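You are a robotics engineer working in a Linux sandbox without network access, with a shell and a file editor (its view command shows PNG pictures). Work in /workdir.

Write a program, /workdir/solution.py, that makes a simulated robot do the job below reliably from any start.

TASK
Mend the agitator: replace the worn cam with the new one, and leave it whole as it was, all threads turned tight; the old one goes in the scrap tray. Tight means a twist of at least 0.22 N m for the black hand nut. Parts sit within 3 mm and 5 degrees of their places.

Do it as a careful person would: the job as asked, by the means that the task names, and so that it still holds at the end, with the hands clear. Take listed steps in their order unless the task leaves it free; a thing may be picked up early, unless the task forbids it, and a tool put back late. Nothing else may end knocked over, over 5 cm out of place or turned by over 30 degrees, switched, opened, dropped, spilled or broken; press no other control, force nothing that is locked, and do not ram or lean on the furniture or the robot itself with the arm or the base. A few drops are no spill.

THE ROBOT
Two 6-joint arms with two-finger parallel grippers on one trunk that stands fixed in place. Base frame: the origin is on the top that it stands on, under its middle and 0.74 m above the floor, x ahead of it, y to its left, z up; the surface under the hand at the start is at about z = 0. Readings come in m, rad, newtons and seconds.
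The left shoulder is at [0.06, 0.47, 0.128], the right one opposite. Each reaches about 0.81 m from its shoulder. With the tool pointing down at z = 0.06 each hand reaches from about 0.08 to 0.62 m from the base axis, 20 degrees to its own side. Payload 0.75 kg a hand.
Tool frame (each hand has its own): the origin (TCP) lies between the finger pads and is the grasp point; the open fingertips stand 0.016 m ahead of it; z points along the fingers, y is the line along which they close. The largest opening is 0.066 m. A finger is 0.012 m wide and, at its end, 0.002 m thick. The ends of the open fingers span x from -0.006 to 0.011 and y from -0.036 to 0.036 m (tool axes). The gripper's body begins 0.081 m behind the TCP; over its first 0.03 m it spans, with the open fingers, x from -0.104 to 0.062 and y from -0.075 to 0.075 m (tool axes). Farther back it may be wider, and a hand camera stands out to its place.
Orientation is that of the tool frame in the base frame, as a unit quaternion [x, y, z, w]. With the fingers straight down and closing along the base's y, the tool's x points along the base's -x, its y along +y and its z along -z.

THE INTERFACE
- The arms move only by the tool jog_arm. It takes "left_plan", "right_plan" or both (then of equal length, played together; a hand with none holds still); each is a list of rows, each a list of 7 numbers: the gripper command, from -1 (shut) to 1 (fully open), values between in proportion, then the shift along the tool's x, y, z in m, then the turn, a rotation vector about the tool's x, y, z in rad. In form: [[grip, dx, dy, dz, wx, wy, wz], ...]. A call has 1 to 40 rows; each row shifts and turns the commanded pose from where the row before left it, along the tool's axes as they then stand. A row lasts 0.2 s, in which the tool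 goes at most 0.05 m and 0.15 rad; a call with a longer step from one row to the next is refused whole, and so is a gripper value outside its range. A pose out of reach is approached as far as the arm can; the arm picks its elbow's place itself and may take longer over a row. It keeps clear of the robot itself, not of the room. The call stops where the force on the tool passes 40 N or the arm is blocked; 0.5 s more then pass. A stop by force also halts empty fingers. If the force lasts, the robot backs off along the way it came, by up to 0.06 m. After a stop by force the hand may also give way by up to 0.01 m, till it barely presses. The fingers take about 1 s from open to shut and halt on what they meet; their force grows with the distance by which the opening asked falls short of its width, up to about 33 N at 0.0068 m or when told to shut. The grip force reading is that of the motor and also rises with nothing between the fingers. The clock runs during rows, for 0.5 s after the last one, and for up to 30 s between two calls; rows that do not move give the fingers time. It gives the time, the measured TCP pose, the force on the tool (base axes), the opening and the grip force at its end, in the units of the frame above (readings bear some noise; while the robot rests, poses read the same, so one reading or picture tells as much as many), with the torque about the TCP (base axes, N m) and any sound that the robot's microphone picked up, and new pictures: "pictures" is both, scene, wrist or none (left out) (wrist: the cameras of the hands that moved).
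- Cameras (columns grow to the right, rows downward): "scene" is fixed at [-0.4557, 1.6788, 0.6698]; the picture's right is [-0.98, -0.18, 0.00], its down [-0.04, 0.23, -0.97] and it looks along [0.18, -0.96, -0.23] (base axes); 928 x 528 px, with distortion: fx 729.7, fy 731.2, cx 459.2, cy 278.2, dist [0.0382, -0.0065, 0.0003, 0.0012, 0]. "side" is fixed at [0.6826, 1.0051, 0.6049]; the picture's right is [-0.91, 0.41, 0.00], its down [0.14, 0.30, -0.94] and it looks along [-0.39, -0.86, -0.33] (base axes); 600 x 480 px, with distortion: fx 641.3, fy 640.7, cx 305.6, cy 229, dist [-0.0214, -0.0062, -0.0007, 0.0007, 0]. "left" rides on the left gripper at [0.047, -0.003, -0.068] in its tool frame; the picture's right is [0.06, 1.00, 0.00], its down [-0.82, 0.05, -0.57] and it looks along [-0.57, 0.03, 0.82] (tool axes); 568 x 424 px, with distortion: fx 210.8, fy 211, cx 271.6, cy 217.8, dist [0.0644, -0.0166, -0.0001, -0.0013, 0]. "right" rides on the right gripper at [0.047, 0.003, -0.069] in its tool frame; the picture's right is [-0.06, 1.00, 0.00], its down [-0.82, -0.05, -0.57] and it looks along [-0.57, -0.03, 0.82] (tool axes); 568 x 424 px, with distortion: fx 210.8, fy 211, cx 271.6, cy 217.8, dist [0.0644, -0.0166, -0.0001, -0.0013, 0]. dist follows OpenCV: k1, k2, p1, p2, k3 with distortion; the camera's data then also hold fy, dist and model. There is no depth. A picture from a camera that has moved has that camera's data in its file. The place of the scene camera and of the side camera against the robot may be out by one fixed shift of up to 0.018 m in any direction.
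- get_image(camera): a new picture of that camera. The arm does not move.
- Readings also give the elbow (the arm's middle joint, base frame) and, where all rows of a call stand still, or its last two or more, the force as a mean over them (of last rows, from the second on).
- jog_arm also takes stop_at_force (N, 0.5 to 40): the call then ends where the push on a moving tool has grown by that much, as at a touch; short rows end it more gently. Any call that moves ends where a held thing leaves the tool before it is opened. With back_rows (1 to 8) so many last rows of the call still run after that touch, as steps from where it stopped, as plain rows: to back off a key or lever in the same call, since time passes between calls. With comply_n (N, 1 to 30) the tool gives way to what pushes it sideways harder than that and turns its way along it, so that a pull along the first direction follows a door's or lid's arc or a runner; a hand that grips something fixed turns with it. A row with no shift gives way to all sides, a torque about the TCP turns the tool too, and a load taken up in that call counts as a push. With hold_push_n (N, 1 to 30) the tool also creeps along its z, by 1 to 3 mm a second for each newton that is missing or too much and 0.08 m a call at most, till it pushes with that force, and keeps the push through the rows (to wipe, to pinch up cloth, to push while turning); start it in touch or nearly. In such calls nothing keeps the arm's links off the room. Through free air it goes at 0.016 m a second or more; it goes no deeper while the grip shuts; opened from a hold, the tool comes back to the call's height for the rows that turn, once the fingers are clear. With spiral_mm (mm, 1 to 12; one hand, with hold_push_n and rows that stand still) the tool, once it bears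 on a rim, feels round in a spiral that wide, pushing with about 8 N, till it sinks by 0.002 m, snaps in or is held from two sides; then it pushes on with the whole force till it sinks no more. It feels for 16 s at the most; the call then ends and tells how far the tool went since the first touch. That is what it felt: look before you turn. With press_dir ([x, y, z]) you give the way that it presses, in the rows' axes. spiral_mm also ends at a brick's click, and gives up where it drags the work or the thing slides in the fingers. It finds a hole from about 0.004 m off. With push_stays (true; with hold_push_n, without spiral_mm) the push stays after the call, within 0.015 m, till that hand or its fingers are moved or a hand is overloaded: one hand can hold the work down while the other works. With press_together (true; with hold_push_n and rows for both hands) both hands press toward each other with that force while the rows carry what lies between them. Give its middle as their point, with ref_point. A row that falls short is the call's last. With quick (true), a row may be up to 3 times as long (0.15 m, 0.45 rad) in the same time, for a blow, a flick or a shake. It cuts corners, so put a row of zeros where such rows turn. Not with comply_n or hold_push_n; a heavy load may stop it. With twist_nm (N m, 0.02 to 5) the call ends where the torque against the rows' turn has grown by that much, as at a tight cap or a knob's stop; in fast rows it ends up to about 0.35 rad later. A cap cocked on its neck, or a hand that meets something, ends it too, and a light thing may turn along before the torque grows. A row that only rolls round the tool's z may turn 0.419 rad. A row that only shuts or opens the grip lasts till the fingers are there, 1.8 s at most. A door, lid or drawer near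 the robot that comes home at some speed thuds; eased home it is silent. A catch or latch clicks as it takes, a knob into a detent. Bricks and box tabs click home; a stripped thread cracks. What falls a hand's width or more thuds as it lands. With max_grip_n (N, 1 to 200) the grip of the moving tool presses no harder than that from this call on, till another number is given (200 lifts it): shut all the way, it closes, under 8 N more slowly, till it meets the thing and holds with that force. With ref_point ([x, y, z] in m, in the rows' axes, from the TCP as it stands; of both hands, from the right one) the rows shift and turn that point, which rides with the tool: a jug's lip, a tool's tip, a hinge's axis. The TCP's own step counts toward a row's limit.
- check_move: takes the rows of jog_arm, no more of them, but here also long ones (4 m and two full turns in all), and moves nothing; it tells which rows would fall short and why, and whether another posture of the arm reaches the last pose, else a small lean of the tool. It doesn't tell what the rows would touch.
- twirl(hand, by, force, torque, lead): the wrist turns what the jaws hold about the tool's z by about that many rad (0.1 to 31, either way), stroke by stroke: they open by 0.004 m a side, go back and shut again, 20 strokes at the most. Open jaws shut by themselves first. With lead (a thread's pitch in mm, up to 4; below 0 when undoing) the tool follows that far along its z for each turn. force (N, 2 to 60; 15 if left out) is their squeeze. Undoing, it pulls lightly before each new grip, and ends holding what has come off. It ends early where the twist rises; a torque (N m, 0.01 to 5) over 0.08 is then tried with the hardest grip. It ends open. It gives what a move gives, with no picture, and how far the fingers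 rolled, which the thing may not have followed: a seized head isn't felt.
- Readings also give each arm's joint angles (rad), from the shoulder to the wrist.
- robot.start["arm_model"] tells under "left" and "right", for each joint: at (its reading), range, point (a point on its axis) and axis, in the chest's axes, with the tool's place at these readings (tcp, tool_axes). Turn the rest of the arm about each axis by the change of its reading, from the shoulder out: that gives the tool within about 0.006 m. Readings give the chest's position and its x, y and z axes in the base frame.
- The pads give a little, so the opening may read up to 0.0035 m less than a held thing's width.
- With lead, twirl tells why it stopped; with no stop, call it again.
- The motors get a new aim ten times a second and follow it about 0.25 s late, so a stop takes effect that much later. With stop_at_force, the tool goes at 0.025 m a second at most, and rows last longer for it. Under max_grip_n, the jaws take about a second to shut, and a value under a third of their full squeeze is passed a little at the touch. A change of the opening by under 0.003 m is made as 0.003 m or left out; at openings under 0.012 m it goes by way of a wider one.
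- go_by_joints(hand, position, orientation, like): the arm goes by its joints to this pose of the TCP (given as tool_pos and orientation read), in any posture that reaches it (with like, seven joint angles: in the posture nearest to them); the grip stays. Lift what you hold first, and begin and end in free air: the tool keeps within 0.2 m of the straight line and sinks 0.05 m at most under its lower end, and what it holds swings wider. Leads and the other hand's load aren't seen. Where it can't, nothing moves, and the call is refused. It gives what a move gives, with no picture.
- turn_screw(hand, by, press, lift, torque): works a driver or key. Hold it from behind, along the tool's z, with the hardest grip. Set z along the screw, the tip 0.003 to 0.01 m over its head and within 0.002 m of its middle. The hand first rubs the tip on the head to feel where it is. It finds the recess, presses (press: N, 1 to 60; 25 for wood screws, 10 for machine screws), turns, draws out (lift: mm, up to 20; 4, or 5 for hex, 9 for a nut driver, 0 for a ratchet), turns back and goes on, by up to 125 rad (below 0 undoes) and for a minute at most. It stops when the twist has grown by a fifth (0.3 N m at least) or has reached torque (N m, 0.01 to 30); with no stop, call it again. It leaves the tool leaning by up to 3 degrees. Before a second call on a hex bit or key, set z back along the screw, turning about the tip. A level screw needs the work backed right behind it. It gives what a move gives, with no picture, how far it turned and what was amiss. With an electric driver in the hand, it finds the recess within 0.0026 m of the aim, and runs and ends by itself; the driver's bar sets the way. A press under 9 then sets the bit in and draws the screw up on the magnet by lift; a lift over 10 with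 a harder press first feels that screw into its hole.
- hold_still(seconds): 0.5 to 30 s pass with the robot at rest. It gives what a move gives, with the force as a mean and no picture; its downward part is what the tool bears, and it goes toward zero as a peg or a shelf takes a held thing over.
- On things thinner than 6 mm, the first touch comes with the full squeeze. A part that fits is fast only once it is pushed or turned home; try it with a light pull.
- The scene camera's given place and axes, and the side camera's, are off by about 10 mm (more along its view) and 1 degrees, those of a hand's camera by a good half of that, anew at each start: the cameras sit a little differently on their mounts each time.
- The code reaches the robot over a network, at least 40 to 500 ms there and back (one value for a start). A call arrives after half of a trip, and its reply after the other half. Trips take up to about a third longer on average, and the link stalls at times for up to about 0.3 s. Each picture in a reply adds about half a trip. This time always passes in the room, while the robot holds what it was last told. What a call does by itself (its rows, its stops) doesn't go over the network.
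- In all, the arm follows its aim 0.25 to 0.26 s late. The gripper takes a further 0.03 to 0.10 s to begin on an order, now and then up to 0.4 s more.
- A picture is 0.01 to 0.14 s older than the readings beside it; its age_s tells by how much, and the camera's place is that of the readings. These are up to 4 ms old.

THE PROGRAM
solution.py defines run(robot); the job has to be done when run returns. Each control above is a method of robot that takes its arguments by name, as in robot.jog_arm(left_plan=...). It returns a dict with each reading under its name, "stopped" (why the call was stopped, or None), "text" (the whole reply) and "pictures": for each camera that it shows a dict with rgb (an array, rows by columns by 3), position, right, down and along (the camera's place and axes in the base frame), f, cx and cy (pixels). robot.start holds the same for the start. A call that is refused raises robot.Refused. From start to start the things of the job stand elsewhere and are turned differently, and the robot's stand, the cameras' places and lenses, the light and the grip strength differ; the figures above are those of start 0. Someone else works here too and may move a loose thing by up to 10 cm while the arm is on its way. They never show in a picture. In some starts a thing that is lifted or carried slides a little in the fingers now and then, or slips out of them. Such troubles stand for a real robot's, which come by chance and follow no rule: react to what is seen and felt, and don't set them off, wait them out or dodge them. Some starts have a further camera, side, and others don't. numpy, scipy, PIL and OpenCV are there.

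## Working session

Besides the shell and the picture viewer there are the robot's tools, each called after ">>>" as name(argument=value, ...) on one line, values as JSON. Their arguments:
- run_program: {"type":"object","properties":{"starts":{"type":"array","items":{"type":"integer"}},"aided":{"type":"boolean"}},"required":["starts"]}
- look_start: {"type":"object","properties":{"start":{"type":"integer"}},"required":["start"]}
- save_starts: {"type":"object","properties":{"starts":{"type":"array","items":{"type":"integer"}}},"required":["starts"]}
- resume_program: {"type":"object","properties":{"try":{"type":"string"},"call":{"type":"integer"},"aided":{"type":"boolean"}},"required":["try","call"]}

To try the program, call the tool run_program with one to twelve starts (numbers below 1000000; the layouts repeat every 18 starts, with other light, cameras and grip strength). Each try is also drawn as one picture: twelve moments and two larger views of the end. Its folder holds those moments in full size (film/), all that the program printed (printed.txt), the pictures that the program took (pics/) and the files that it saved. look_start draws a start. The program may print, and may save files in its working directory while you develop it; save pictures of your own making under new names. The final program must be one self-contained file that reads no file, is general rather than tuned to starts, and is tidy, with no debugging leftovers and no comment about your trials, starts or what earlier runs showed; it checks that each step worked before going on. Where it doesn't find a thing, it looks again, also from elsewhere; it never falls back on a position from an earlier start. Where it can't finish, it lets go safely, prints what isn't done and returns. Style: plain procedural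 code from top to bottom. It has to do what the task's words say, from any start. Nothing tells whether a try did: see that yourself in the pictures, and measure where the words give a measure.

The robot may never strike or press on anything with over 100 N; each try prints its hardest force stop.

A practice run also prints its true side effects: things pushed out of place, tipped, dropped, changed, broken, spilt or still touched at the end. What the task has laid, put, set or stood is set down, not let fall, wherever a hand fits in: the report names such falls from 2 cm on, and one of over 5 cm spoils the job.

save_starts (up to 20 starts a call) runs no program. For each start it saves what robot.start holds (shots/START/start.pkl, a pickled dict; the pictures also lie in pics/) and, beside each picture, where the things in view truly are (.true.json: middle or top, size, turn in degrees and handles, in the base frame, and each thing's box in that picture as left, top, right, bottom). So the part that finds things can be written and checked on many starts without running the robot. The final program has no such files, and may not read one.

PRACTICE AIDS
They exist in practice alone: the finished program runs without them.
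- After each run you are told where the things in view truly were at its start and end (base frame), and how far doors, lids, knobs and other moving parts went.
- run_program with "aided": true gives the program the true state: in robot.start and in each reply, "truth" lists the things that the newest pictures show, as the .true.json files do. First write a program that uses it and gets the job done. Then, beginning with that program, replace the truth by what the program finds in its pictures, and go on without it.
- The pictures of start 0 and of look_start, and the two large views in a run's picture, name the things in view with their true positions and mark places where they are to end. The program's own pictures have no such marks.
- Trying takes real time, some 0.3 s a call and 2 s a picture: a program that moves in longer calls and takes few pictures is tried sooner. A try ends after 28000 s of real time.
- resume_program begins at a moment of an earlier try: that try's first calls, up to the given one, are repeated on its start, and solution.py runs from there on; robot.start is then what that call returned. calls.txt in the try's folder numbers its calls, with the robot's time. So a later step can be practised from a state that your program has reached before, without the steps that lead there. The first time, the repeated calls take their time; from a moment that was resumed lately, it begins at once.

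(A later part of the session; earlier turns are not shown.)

```bash
cd /workdir && wc -l src/*.py && ls runs | tail -20
```

```text
  483 src/a_base.py
  361 src/b_fit.py
  172 src/c_survey.py
  569 src/d_hands.py
   49 src/dev.py
  151 src/e_job.py
 1785 total
023_start32
024_start41
024_start42
024_start45
024_start47
024_start49
024_start51
024_start52
025_start54
025_start55
025_start59
025_start60
025_start62
025_start63
025_start65
025_start66
025_start67
025_start69
025_start70
025_start71
```

```bash
cd /workdir && cat src/a_base.py
```

```text
"""Mend the agitator: strip it down to the worn cam, fit the new cam and build it up again.

Everything is measured with the hand cameras. Their mounts are found from the outline of the
fingers, and the joints' errors from a few views of the agitator. Lengths are in metres.
"""
import cv2
import numpy as np
from scipy.ndimage import binary_fill_holes, map_coordinates
from scipy.optimize import least_squares
from scipy.spatial.transform import Rotation

HANDS = ('left', 'right')
OTHER = {'left': 'right', 'right': 'left'}
SIDE = {'left': 1.0, 'right': -1.0}
UP = np.array([0.0, 0.0, 1.0])
DOWN = np.diag([-1.0, 1.0, -1.0])
OPENING = 0.066

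# Three straight edges of a finger's outline, as pairs of points in tool axes, for a shut hand.
FINGER_EDGES = np.array([[[8.80, 2.41, 15.5], [17.00, 20.46, -25.6]],
                         [[6.99, -0.16, 17.0], [-5.44, 0.30, 16.8]],
                         [[-2.21, 0.29, 14.0], [-25.31, 6.71, -48.9]]]) / 1000

# Round things as (radius, foot, top, bore), at their heights in the whole agitator.
DISC = (0.09, 0.0, 0.0033, 0.0)
AUGER = (0.026, 0.055, 0.125, 0.0)
POST = (0.0117, 0.125, 0.155, 0.0)
POST_TOP = (0.0096, 0.155, 0.157, 0.0)
THREAD = (0.004, 0.157, 0.176, 0.0)
PIN = (0.0031, 0.176, 0.191, 0.0)
PARTS = {
    'worn cam': (0.021, 0.125, 0.147, 0.0121),
    'new cam': (0.021, 0.125, 0.147, 0.0121),
    'ring': (0.024, 0.147, 0.159, 0.0121),
    'nut': (0.017, 0.159, 0.180, 0.0041),
    'cap': (0.028, 0.181, 0.221, 0.0255),
}
DOG_RADIUS = 0.026
CAP_HOLE = (0.0033, 0.012)
STUD_TOP = 0.192
PITCH = 0.00125
TIGHT = 0.45
TRAY_FLOOR = 0.005
CREAM = np.array([192.0, 186.0, 170.0])
MAP_STEP = 0.003
TRIES = 5

S = {}


class Trouble(Exception):
    """A step did not work."""


# ---------------------------------------------------------------- small geometry

def rot(vector):
    return Rotation.from_rotvec(vector).as_matrix()


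def rotvec(matrix):
    return Rotation.from_matrix(matrix).as_rotvec()


def unit(v):
    v = np.asarray(v, float)
    return v / np.maximum(np.linalg.norm(v, axis=-1, keepdims=True), 1e-12)


def wrap(angle, period=2 * np.pi):
    return (angle + period / 2) % period - period / 2


def heading(angle):
    return np.array([np.cos(angle), np.sin(angle), 0.0])


def at_height(point, z):
    return np.array([point[0], point[1], z])


def turn_between(a, b):
    """The smallest rotation that takes direction a to direction b."""
    axis = np.cross(a, b)
    return rot(unit(axis) * np.arctan2(np.linalg.norm(axis), np.dot(a, b)))


def joined(edges):
    return tuple(np.vstack(column) for column in zip(*edges))


def only(edge, keep):
    return tuple(column[keep] for column in edge)


def tool_axes(yaw, tilt=0.0):
    """Fingers down, camera looking toward yaw; tilt swings the fingers out that way."""
    return rot(UP * yaw) @ rot([0.0, -tilt, 0.0]) @ DOWN


def yaw_of(axes):
    return np.arctan2(-axes[0, 1], axes[1, 1])


# ---------------------------------------------------------------- the arms

def shoulder(hand):
    return np.array(S['model'][hand]['point'][1]) + S['chest']


def bearing(hand, point):
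    d = np.asarray(point)[:2] - shoulder(hand)[:2]
    return np.arctan2(d[1], d[0])


def reach_to(hand, points):
    return np.linalg.norm(np.asarray(points)[..., :2] - shoulder(hand)[:2], axis=-1)


def forward(hand, q):
    """Tool position, tool axes and Jacobian at the six joint angles q."""
    model = S['model'][hand]
    turn, shift, axes, points = np.eye(3), np.zeros(3), [], []
    for angle, i in zip(q, (0, 1, 3, 4, 5, 6)):
        axis, point = turn @ unit(model['axis'][i]), turn @ model['point'][i] + shift
        step = rot(axis * (angle - model['at'][i]))
        turn, shift = step @ turn, step @ (shift - point) + point
        axes.append(axis)
        points.append(point)
    tcp = turn @ model['tcp'] + shift
    axes = np.array(axes)
    jacobian = np.vstack([np.cross(axes, tcp - np.array(points)).T, axes.T])
    return tcp + S['chest'], turn @ np.array(model['tool_axes']).T, jacobian


def joints(hand):
    return np.delete(S['reply'][hand + '_joint angles'], 2)


def inverse(hand, position, axes):
    """The joint angles for a pose, with the forearm the usual way up."""
    q = joints(hand)
    for _ in range(30):
        p, R, J = forward(hand, q)
        miss = np.r_[position - p, rotvec(axes @ R.T)]
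        if np.linalg.norm(miss) < 2e-4:
            break
        step = J.T @ np.linalg.solve(J @ J.T + 1e-4 * np.eye(6), miss)
        q = q + step * min(1.0, 0.3 / np.abs(step).max())
        q[2] = max(q[2], 0.3)
    if np.cos(q[3]) < 0:
        q[3:] = q[3] + np.pi, -q[4], q[5] + np.pi
    return wrap(q)


def arm_error(jacobian, error):
    """Shift and turn from the read pose to the true one: joint offsets, sag, and the hand's length and skew."""
    offsets = error[:6].copy()
    offsets[1] += error[6] * (jacobian[2, 1] + 0.5)
    offsets[2] += error[7] * (jacobian[2, 2] + 0.3)
    twist = jacobian @ offsets
    pitch, along = jacobian[3:, 4], jacobian[3:, 5]
    return twist[:3] + error[8] * along, rot(twist[3:] + error[9] * np.cross(pitch, along))


def read_pose(hand):
    reply = S['reply']
    return np.array(reply[hand + '_tool_pos']), Rotation.from_quat(reply[hand + '_orientation']).as_matrix()


def pose(hand):
    """Where the tool truly is."""
    p, R = read_pose(hand)
    shift, turn = arm_error(forward(hand, joints(hand))[2], S['error'][hand])
    return p + shift, turn @ R


def as_read(hand, position, axes):
    """What the readings will say when the tool is truly at this pose."""
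    p, R = position, axes
    for _ in range(2):
        shift, turn = arm_error(forward(hand, inverse(hand, p, R))[2], S['error'][hand])
        p, R = position - shift, turn.T @ axes
    return p, R


def stretch(hand, position, axes):
    """Distance from the shoulder to the wrist; the arm is straight at 0.606."""
    return np.linalg.norm(position - 0.2 * axes[:, 2] - shoulder(hand))


def tilt_to_reach(hand, position, yaw):
    for tilt in np.radians(np.arange(0, 60, 2)):
        if stretch(hand, position, tool_axes(yaw, tilt)) < 0.583:
            break
    return tilt


def call(name, **arguments):
    try:
        reply = getattr(S['robot'], name)(**arguments)
    except S['robot'].Refused as refusal:
        raise Trouble(f'the robot refused a move: {refusal}')
    if 'left_tool_pos' in reply:
        S['reply'] = reply
    dev_call(name, arguments, reply)  # dev
    return reply


def jog(hand, rows, **options):
    """Play rows of shift and turn; raises Trouble if a part is lost or the arm is stopped unasked."""
    rows = [[S['grip'][hand]] + [float(v) for v in row] for row in rows]
    for i in range(0, len(rows), 40):
        reply = call('jog_arm', **{hand + '_plan': rows[i:i + 40]}, **options)
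        held = S['held'].get(hand)
        if held and (grip_width(hand) < held['width'] - 0.008 or 'left the' in (reply['stopped'] or '')):
            S['place'][held['name']] = at_height(pose(hand)[0], 0.0)
            del S['held'][hand]
            raise Trouble(f"the {held['name']} slipped out of the fingers")
        if reply['stopped'] and not options:
            raise Trouble(f"the {hand} arm was stopped: {reply['stopped']}")
        if reply['stopped']:
            break
    return reply


def rows_between(start, end, step=0.03, least=1):
    (p0, R0), (p1, R1) = start, end
    turn = rotvec(R0.T @ R1)
    n = int(max(least, np.ceil(np.linalg.norm(p1 - p0) / step), np.ceil(np.linalg.norm(turn) / 0.14)))
    return [np.r_[(R0 @ rot(turn * i / n)).T @ (p1 - p0), turn] / n for i in range(n)]


def move(hand, *poses, step=0.03, **options):
    """Go through true poses in straight lines."""
    rows, last = [], read_pose(hand)
    for position, axes in poses:
        aim = as_read(hand, np.asarray(position, float), axes)
        rows += rows_between(last, aim, step)
        last = aim
    return jog(hand, rows, **options)


def swing(hand, position, axes):
    """Go to a true pose by the joints, as is needed where the wrist passes through its straight posture."""
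    p, R = as_read(hand, position, axes)
    like = np.array(S['reply'][hand + '_joint angles']) * [1, 1, 1, 1, 0, 0, 0]
    reply = call('go_by_joints', hand=hand, position=p.tolist(), like=like.tolist(),
                 orientation=Rotation.from_matrix(R).as_quat().tolist())
    if reply['stopped']:
        raise Trouble(f"the {hand} arm was stopped: {reply['stopped']}")


def shift(hand, vector, step=0.02, **options):
    p, R = pose(hand)
    return move(hand, (p + vector, R), step=step, **options)


def settle(hand, position, axes):
    """Come to a true pose in spite of the joints' friction.

    Each try backs off upward and returns with the remaining error added, so that every joint
    arrives from the side that going further down needs.
    """
    for attempt in range(3):
        p, R = pose(hand)
        miss, twist = position - p, rotvec(axes @ R.T)
        note('     settle', miss * 1e3, np.degrees(twist))  # dev
        if attempt and np.linalg.norm(miss * [1, 1, 0.4]) < 0.0012 and np.linalg.norm(twist) < 0.018:
            return
        q = joints(hand)
        p0, R0, J = forward(hand, q)
        away = J.T @ np.linalg.solve(J @ J.T + 1e-4 * np.eye(6), np.r_[0.012 * UP, 0, 0, 0])
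        away = np.copysign(np.maximum(np.abs(away), [0.016, 0.04, 0.05, 0.02, 0.0, 0.03]),
                           away + [0.006, 0.0, -0.02, 0.008, 0.0, 0.012])
        away[2] += max(0.0, 0.008 - J[2] @ away) / J[2, 2]
        away[4] = -(J[3:, :3] @ away[:3]) @ J[3:, 4]
        p1, R1, _ = forward(hand, q + away)
        end = p0 + miss, rot(twist) @ R0
        near = end[0] + 0.25 * (p1 - p0), rot(0.25 * rotvec(R1 @ R0.T)) @ end[1]
        far = p1 + miss, rot(twist) @ R1
        rows = rows_between((p0, R0), far, least=2) + rows_between(far, near, least=2)
        jog(hand, rows + rows_between(near, end, least=2) + [np.zeros(6)])


def set_grip(hand, width, force=None):
    """Open the fingers to a width, or shut them (width 0) with a force."""
    S['grip'][hand] = float(np.clip(2 * width / OPENING - 1, -1, 1))
    options = {} if force is None else {'max_grip_n': force}
    jog(hand, [np.zeros(6)], **options)
    return grip_width(hand)


def grip_width(hand):
    return S['reply'][hand + '_grip_width']


# ---------------------------------------------------------------- the hand cameras

def project(pic, points):
    X = (points - pic['eye']) @ pic['axes']
    depth = np.maximum(X[..., 2], 1e-4)
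    x, y = X[..., 0] / depth, X[..., 1] / depth
    k1, k2, p1, p2, k3 = pic['dist']
    r2 = np.minimum(x * x + y * y, 3.6)
    k = 1 + r2 * (k1 + r2 * (k2 + r2 * k3))
    return np.stack([pic['f'] * (x * k + 2 * p1 * x * y + p2 * (r2 + 2 * x * x)) + pic['cx'],
                     pic['fy'] * (y * k + p1 * (r2 + 2 * y * y) + 2 * p2 * x * y) + pic['cy']], -1)


def rays(pic, pixels):
    pixels = np.asarray(pixels, float)
    x = xd = (pixels[..., 0] - pic['cx']) / pic['f']
    y = yd = (pixels[..., 1] - pic['cy']) / pic['fy']
    k1, k2, p1, p2, k3 = pic['dist']
    for _ in range(8):
        r2 = np.minimum(x * x + y * y, 3.6)
        k = 1 + r2 * (k1 + r2 * (k2 + r2 * k3))
        x, y = (xd - 2 * p1 * x * y - p2 * (r2 + 2 * x * x)) / k, (yd - p1 * (r2 + 2 * y * y) - 2 * p2 * x * y) / k
    return unit(np.stack([x, y, np.ones_like(x)], -1) @ pic['axes'].T)


def on_plane(pic, pixels, z):
    d = rays(pic, pixels)
    return pic['eye'] + d * (z - pic['eye'][2]) / np.minimum(d[..., 2:], -1e-3)


def given_camera(raw):
    u, _, vt = np.linalg.svd(np.array([raw['right'], raw['down'], raw['along']]).T)
    return np.array(raw['position']), u @ vt


def aim_picture(pic, error=None):
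    """Set the picture's true tool and camera pose from the readings and the calibration."""
    hand = pic['hand']
    shift, turn = arm_error(pic['jacobian'], S['error'][hand] if error is None else error)
    p, R = pic['read'][0] + shift, turn @ pic['read'][1]
    pic['tool'] = p, R
    pic['eye'], pic['axes'] = p + R @ S['mount'][hand][0], R @ S['mount'][hand][1]
    return pic


def take_in(hand, raw):
    eye, axes = given_camera(raw)
    offset, turn = S['given mount'][hand]
    R = axes @ turn.T
    pic = {key: raw[key] for key in ('f', 'cx', 'cy')}
    pic.update(hand=hand, fy=raw.get('fy', raw['f']), dist=raw.get('dist', np.zeros(5)),
               rgb=raw['rgb'].astype(np.float32) * S['balance'][hand], width=grip_width(hand), read=(eye - R @ offset, R),
               jacobian=forward(hand, joints(hand))[2])
    return aim_picture(pic)


def photo(hand):
    pic = take_in(hand, call('get_image', camera=hand)['pictures'][hand])
    dev_photo(pic)  # dev
    return pic


def in_tool_axes(pic, mount):
    return dict(pic, eye=mount[0], axes=mount[1])


def finger_edge(width, edge, side, along):
    a, b = FINGER_EDGES[edge]
    return (a + np.outer(along, b - a) + [0, width / 2, 0]) * [1, side, 1]


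def finger_mask(pic):
    """True where the hand's own fingers hide the view."""
    if 'fingers' not in pic:
        rows, columns = pic['rgb'].shape[:2]
        view = in_tool_axes(pic, S['mount'][pic['hand']])
        mask = np.zeros((rows, columns), np.uint8)
        for side in (-1, 1):
            rim = np.vstack([finger_edge(pic['width'], 0, side, np.linspace(1, 0, 6)),
                             finger_edge(pic['width'], 2, side, np.linspace(0, 1.15, 8))])
            rim = project(view, rim)
            far = columns / 2 + side * columns
            corners = [[rim[-1, 0], 2 * rows], [far, 2 * rows], [far, rim[0, 1] - 10]]
            cv2.fillPoly(mask, [np.vstack([rim, corners]).round().astype(np.int32)], 1)
        pic['fingers'] = cv2.dilate(mask, np.ones((7, 7))) > 0
    return pic['fingers']


def edge_normals(pic, points, tangents, outward):
    pixels = project(pic, points)
    t = unit(project(pic, points + 1e-4 * tangents) - pixels)
    normals = np.stack([t[:, 1], -t[:, 0]], 1)
    inward = ((project(pic, points + 1e-4 * outward) - pixels) * normals).sum(1) < 0
    return pixels, np.where(inward[:, None], -normals, normals)


def find_edges(image, pixels, normals, reach):
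    """Along each normal, where a grey image falls or a colour image changes most, and by how much."""
    s = np.arange(-reach - 1, reach + 1.01, 0.5)
    t = np.stack([-normals[:, 1], normals[:, 0]], 1)
    profile = 0
    for offset in (-1, 0, 1):
        P = (pixels + offset * t)[:, None] + s[None, :, None] * normals[:, None]
        profile = profile + sample(image, P) / 3
    fall, s = profile[:, :-4] - profile[:, 4:], s[2:-2]
    if image.ndim == 3:
        fall = np.linalg.norm(fall, axis=2) * 8 / np.sqrt(profile.mean((1, 2)) + 10)[:, None]
    k = np.clip(np.argmax(fall * (1 - 0.3 * (s / reach) ** 2), 1), 1, len(s) - 2)
    a, b, c = (fall[np.arange(len(k)), k + j] for j in (-1, 0, 1))
    place = s[k] + 0.5 * np.clip(0.5 * (a - c) / np.minimum(a - 2 * b + c, -1e-6), -1, 1)
    return pixels + place[:, None] * normals, b


def sample(image, pixels):
    if image.ndim == 3:
        return np.stack([sample(image[..., i], pixels) for i in range(3)], -1)
    return map_coordinates(image, [pixels[..., 1], pixels[..., 0]], order=1, mode='nearest')


def inside(pic, pixels, margin=3):
    rows, columns = pic['rgb'].shape[:2]
    return ((pixels >= margin) & (pixels <= np.array([columns, rows]) - 1 - margin)).all(-1)


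def lookup(image, pixels):
    ij = np.clip(np.round(pixels), 0, np.array(image.shape[1::-1]) - 1).astype(int)
    return image[ij[..., 1], ij[..., 0]]


def finger_outline(width):
    """Points on the fingers' outline, with its direction and the way out of the finger."""
    pieces = []
    for side in (-1, 1):
        for edge, along in enumerate((np.linspace(0.08, 1, 22), np.linspace(0.25, 0.75, 5), np.linspace(0.05, 1, 30))):
            X = finger_edge(width, edge, side, along)
            pieces.append((X, 0 * X + unit(X[-1] - X[0]), 0 * X + ([1, 0, 0.3] if edge == 0 else [0, -side, 0])))
    return joined(pieces)


def calibrate_mount(hand, pics):
    """Find where the camera truly sits on the hand from the outline of the open fingers."""
    offset, turn = S['given mount'][hand]
    darkness = [-100 * np.log(pic['rgb'].mean(2) + 15) for pic in pics]
    spread = np.array([0.005, 0.005, 0.006, 0.008, 0.008, 0.008])
    points, tangents, outward = finger_outline(OPENING)

    def view(x):
        return in_tool_axes(pics[0], (offset + x[:3], rot(x[3:]) @ turn))

    def misfit(x):
        return np.r_[((project(view(x), X) - found) * normals).sum(1), 0.3 * x / spread]

    always_dark = cv2.blur(np.min(darkness, 0), (3, 3))
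    grid = np.mgrid[-24:25:2, -24:25:2, -30:31:3].reshape(3, -1, 1).transpose(1, 2, 0) / 1000
    within, without = (lookup(always_dark, project(view(np.zeros(6)), (points + depth * outward)[::2] - grid))
                       for depth in (-0.0015, 0.0015))
    x = np.r_[grid[np.argmax(np.minimum(within - without, 80).sum(1)), 0], 0, 0, 0]
    for reach in (12, 8, 4, 2):
        pixels, across = edge_normals(view(x), points, tangents, outward)
        seen = []
        for image in darkness:
            edges, strength = find_edges(image, pixels, across, reach)
            seen.append(only((points, edges, across), (strength > 25) & inside(pics[0], edges)))
        X, found, normals = joined(seen)
        fit = least_squares(misfit, x, loss='cauchy', f_scale=max(0.3, reach / 6), x_scale=spread)
        x = fit.x
    note('mount', hand, x[:3] * 1e3, np.degrees(x[3:]), np.median(np.abs(fit.fun)), len(X) / len(pics))  # dev
    if np.median(np.abs(fit.fun)) > 0.5 or len(X) < 65 * len(pics):
        return False
    S['mount'][hand] = view(x)['eye'], view(x)['axes']
    return True


def begin(robot):
    start = robot.start
    S.clear()
    S.update(robot=robot, reply=start, model=start['arm_model'], chest=np.array(start['chest position']))
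    S.update({key: {} for key in ('grip', 'error', 'given mount', 'mount', 'balance', 'held', 'stack', 'place')})
    for hand in HANDS:
        p, R = read_pose(hand)
        eye, axes = given_camera(start['pictures'][hand])
        S['grip'][hand] = S['balance'][hand] = 1.0
        S['error'][hand] = np.zeros(10)
        S['given mount'][hand] = S['mount'][hand] = R.T @ (eye - p), R.T @ axes
```

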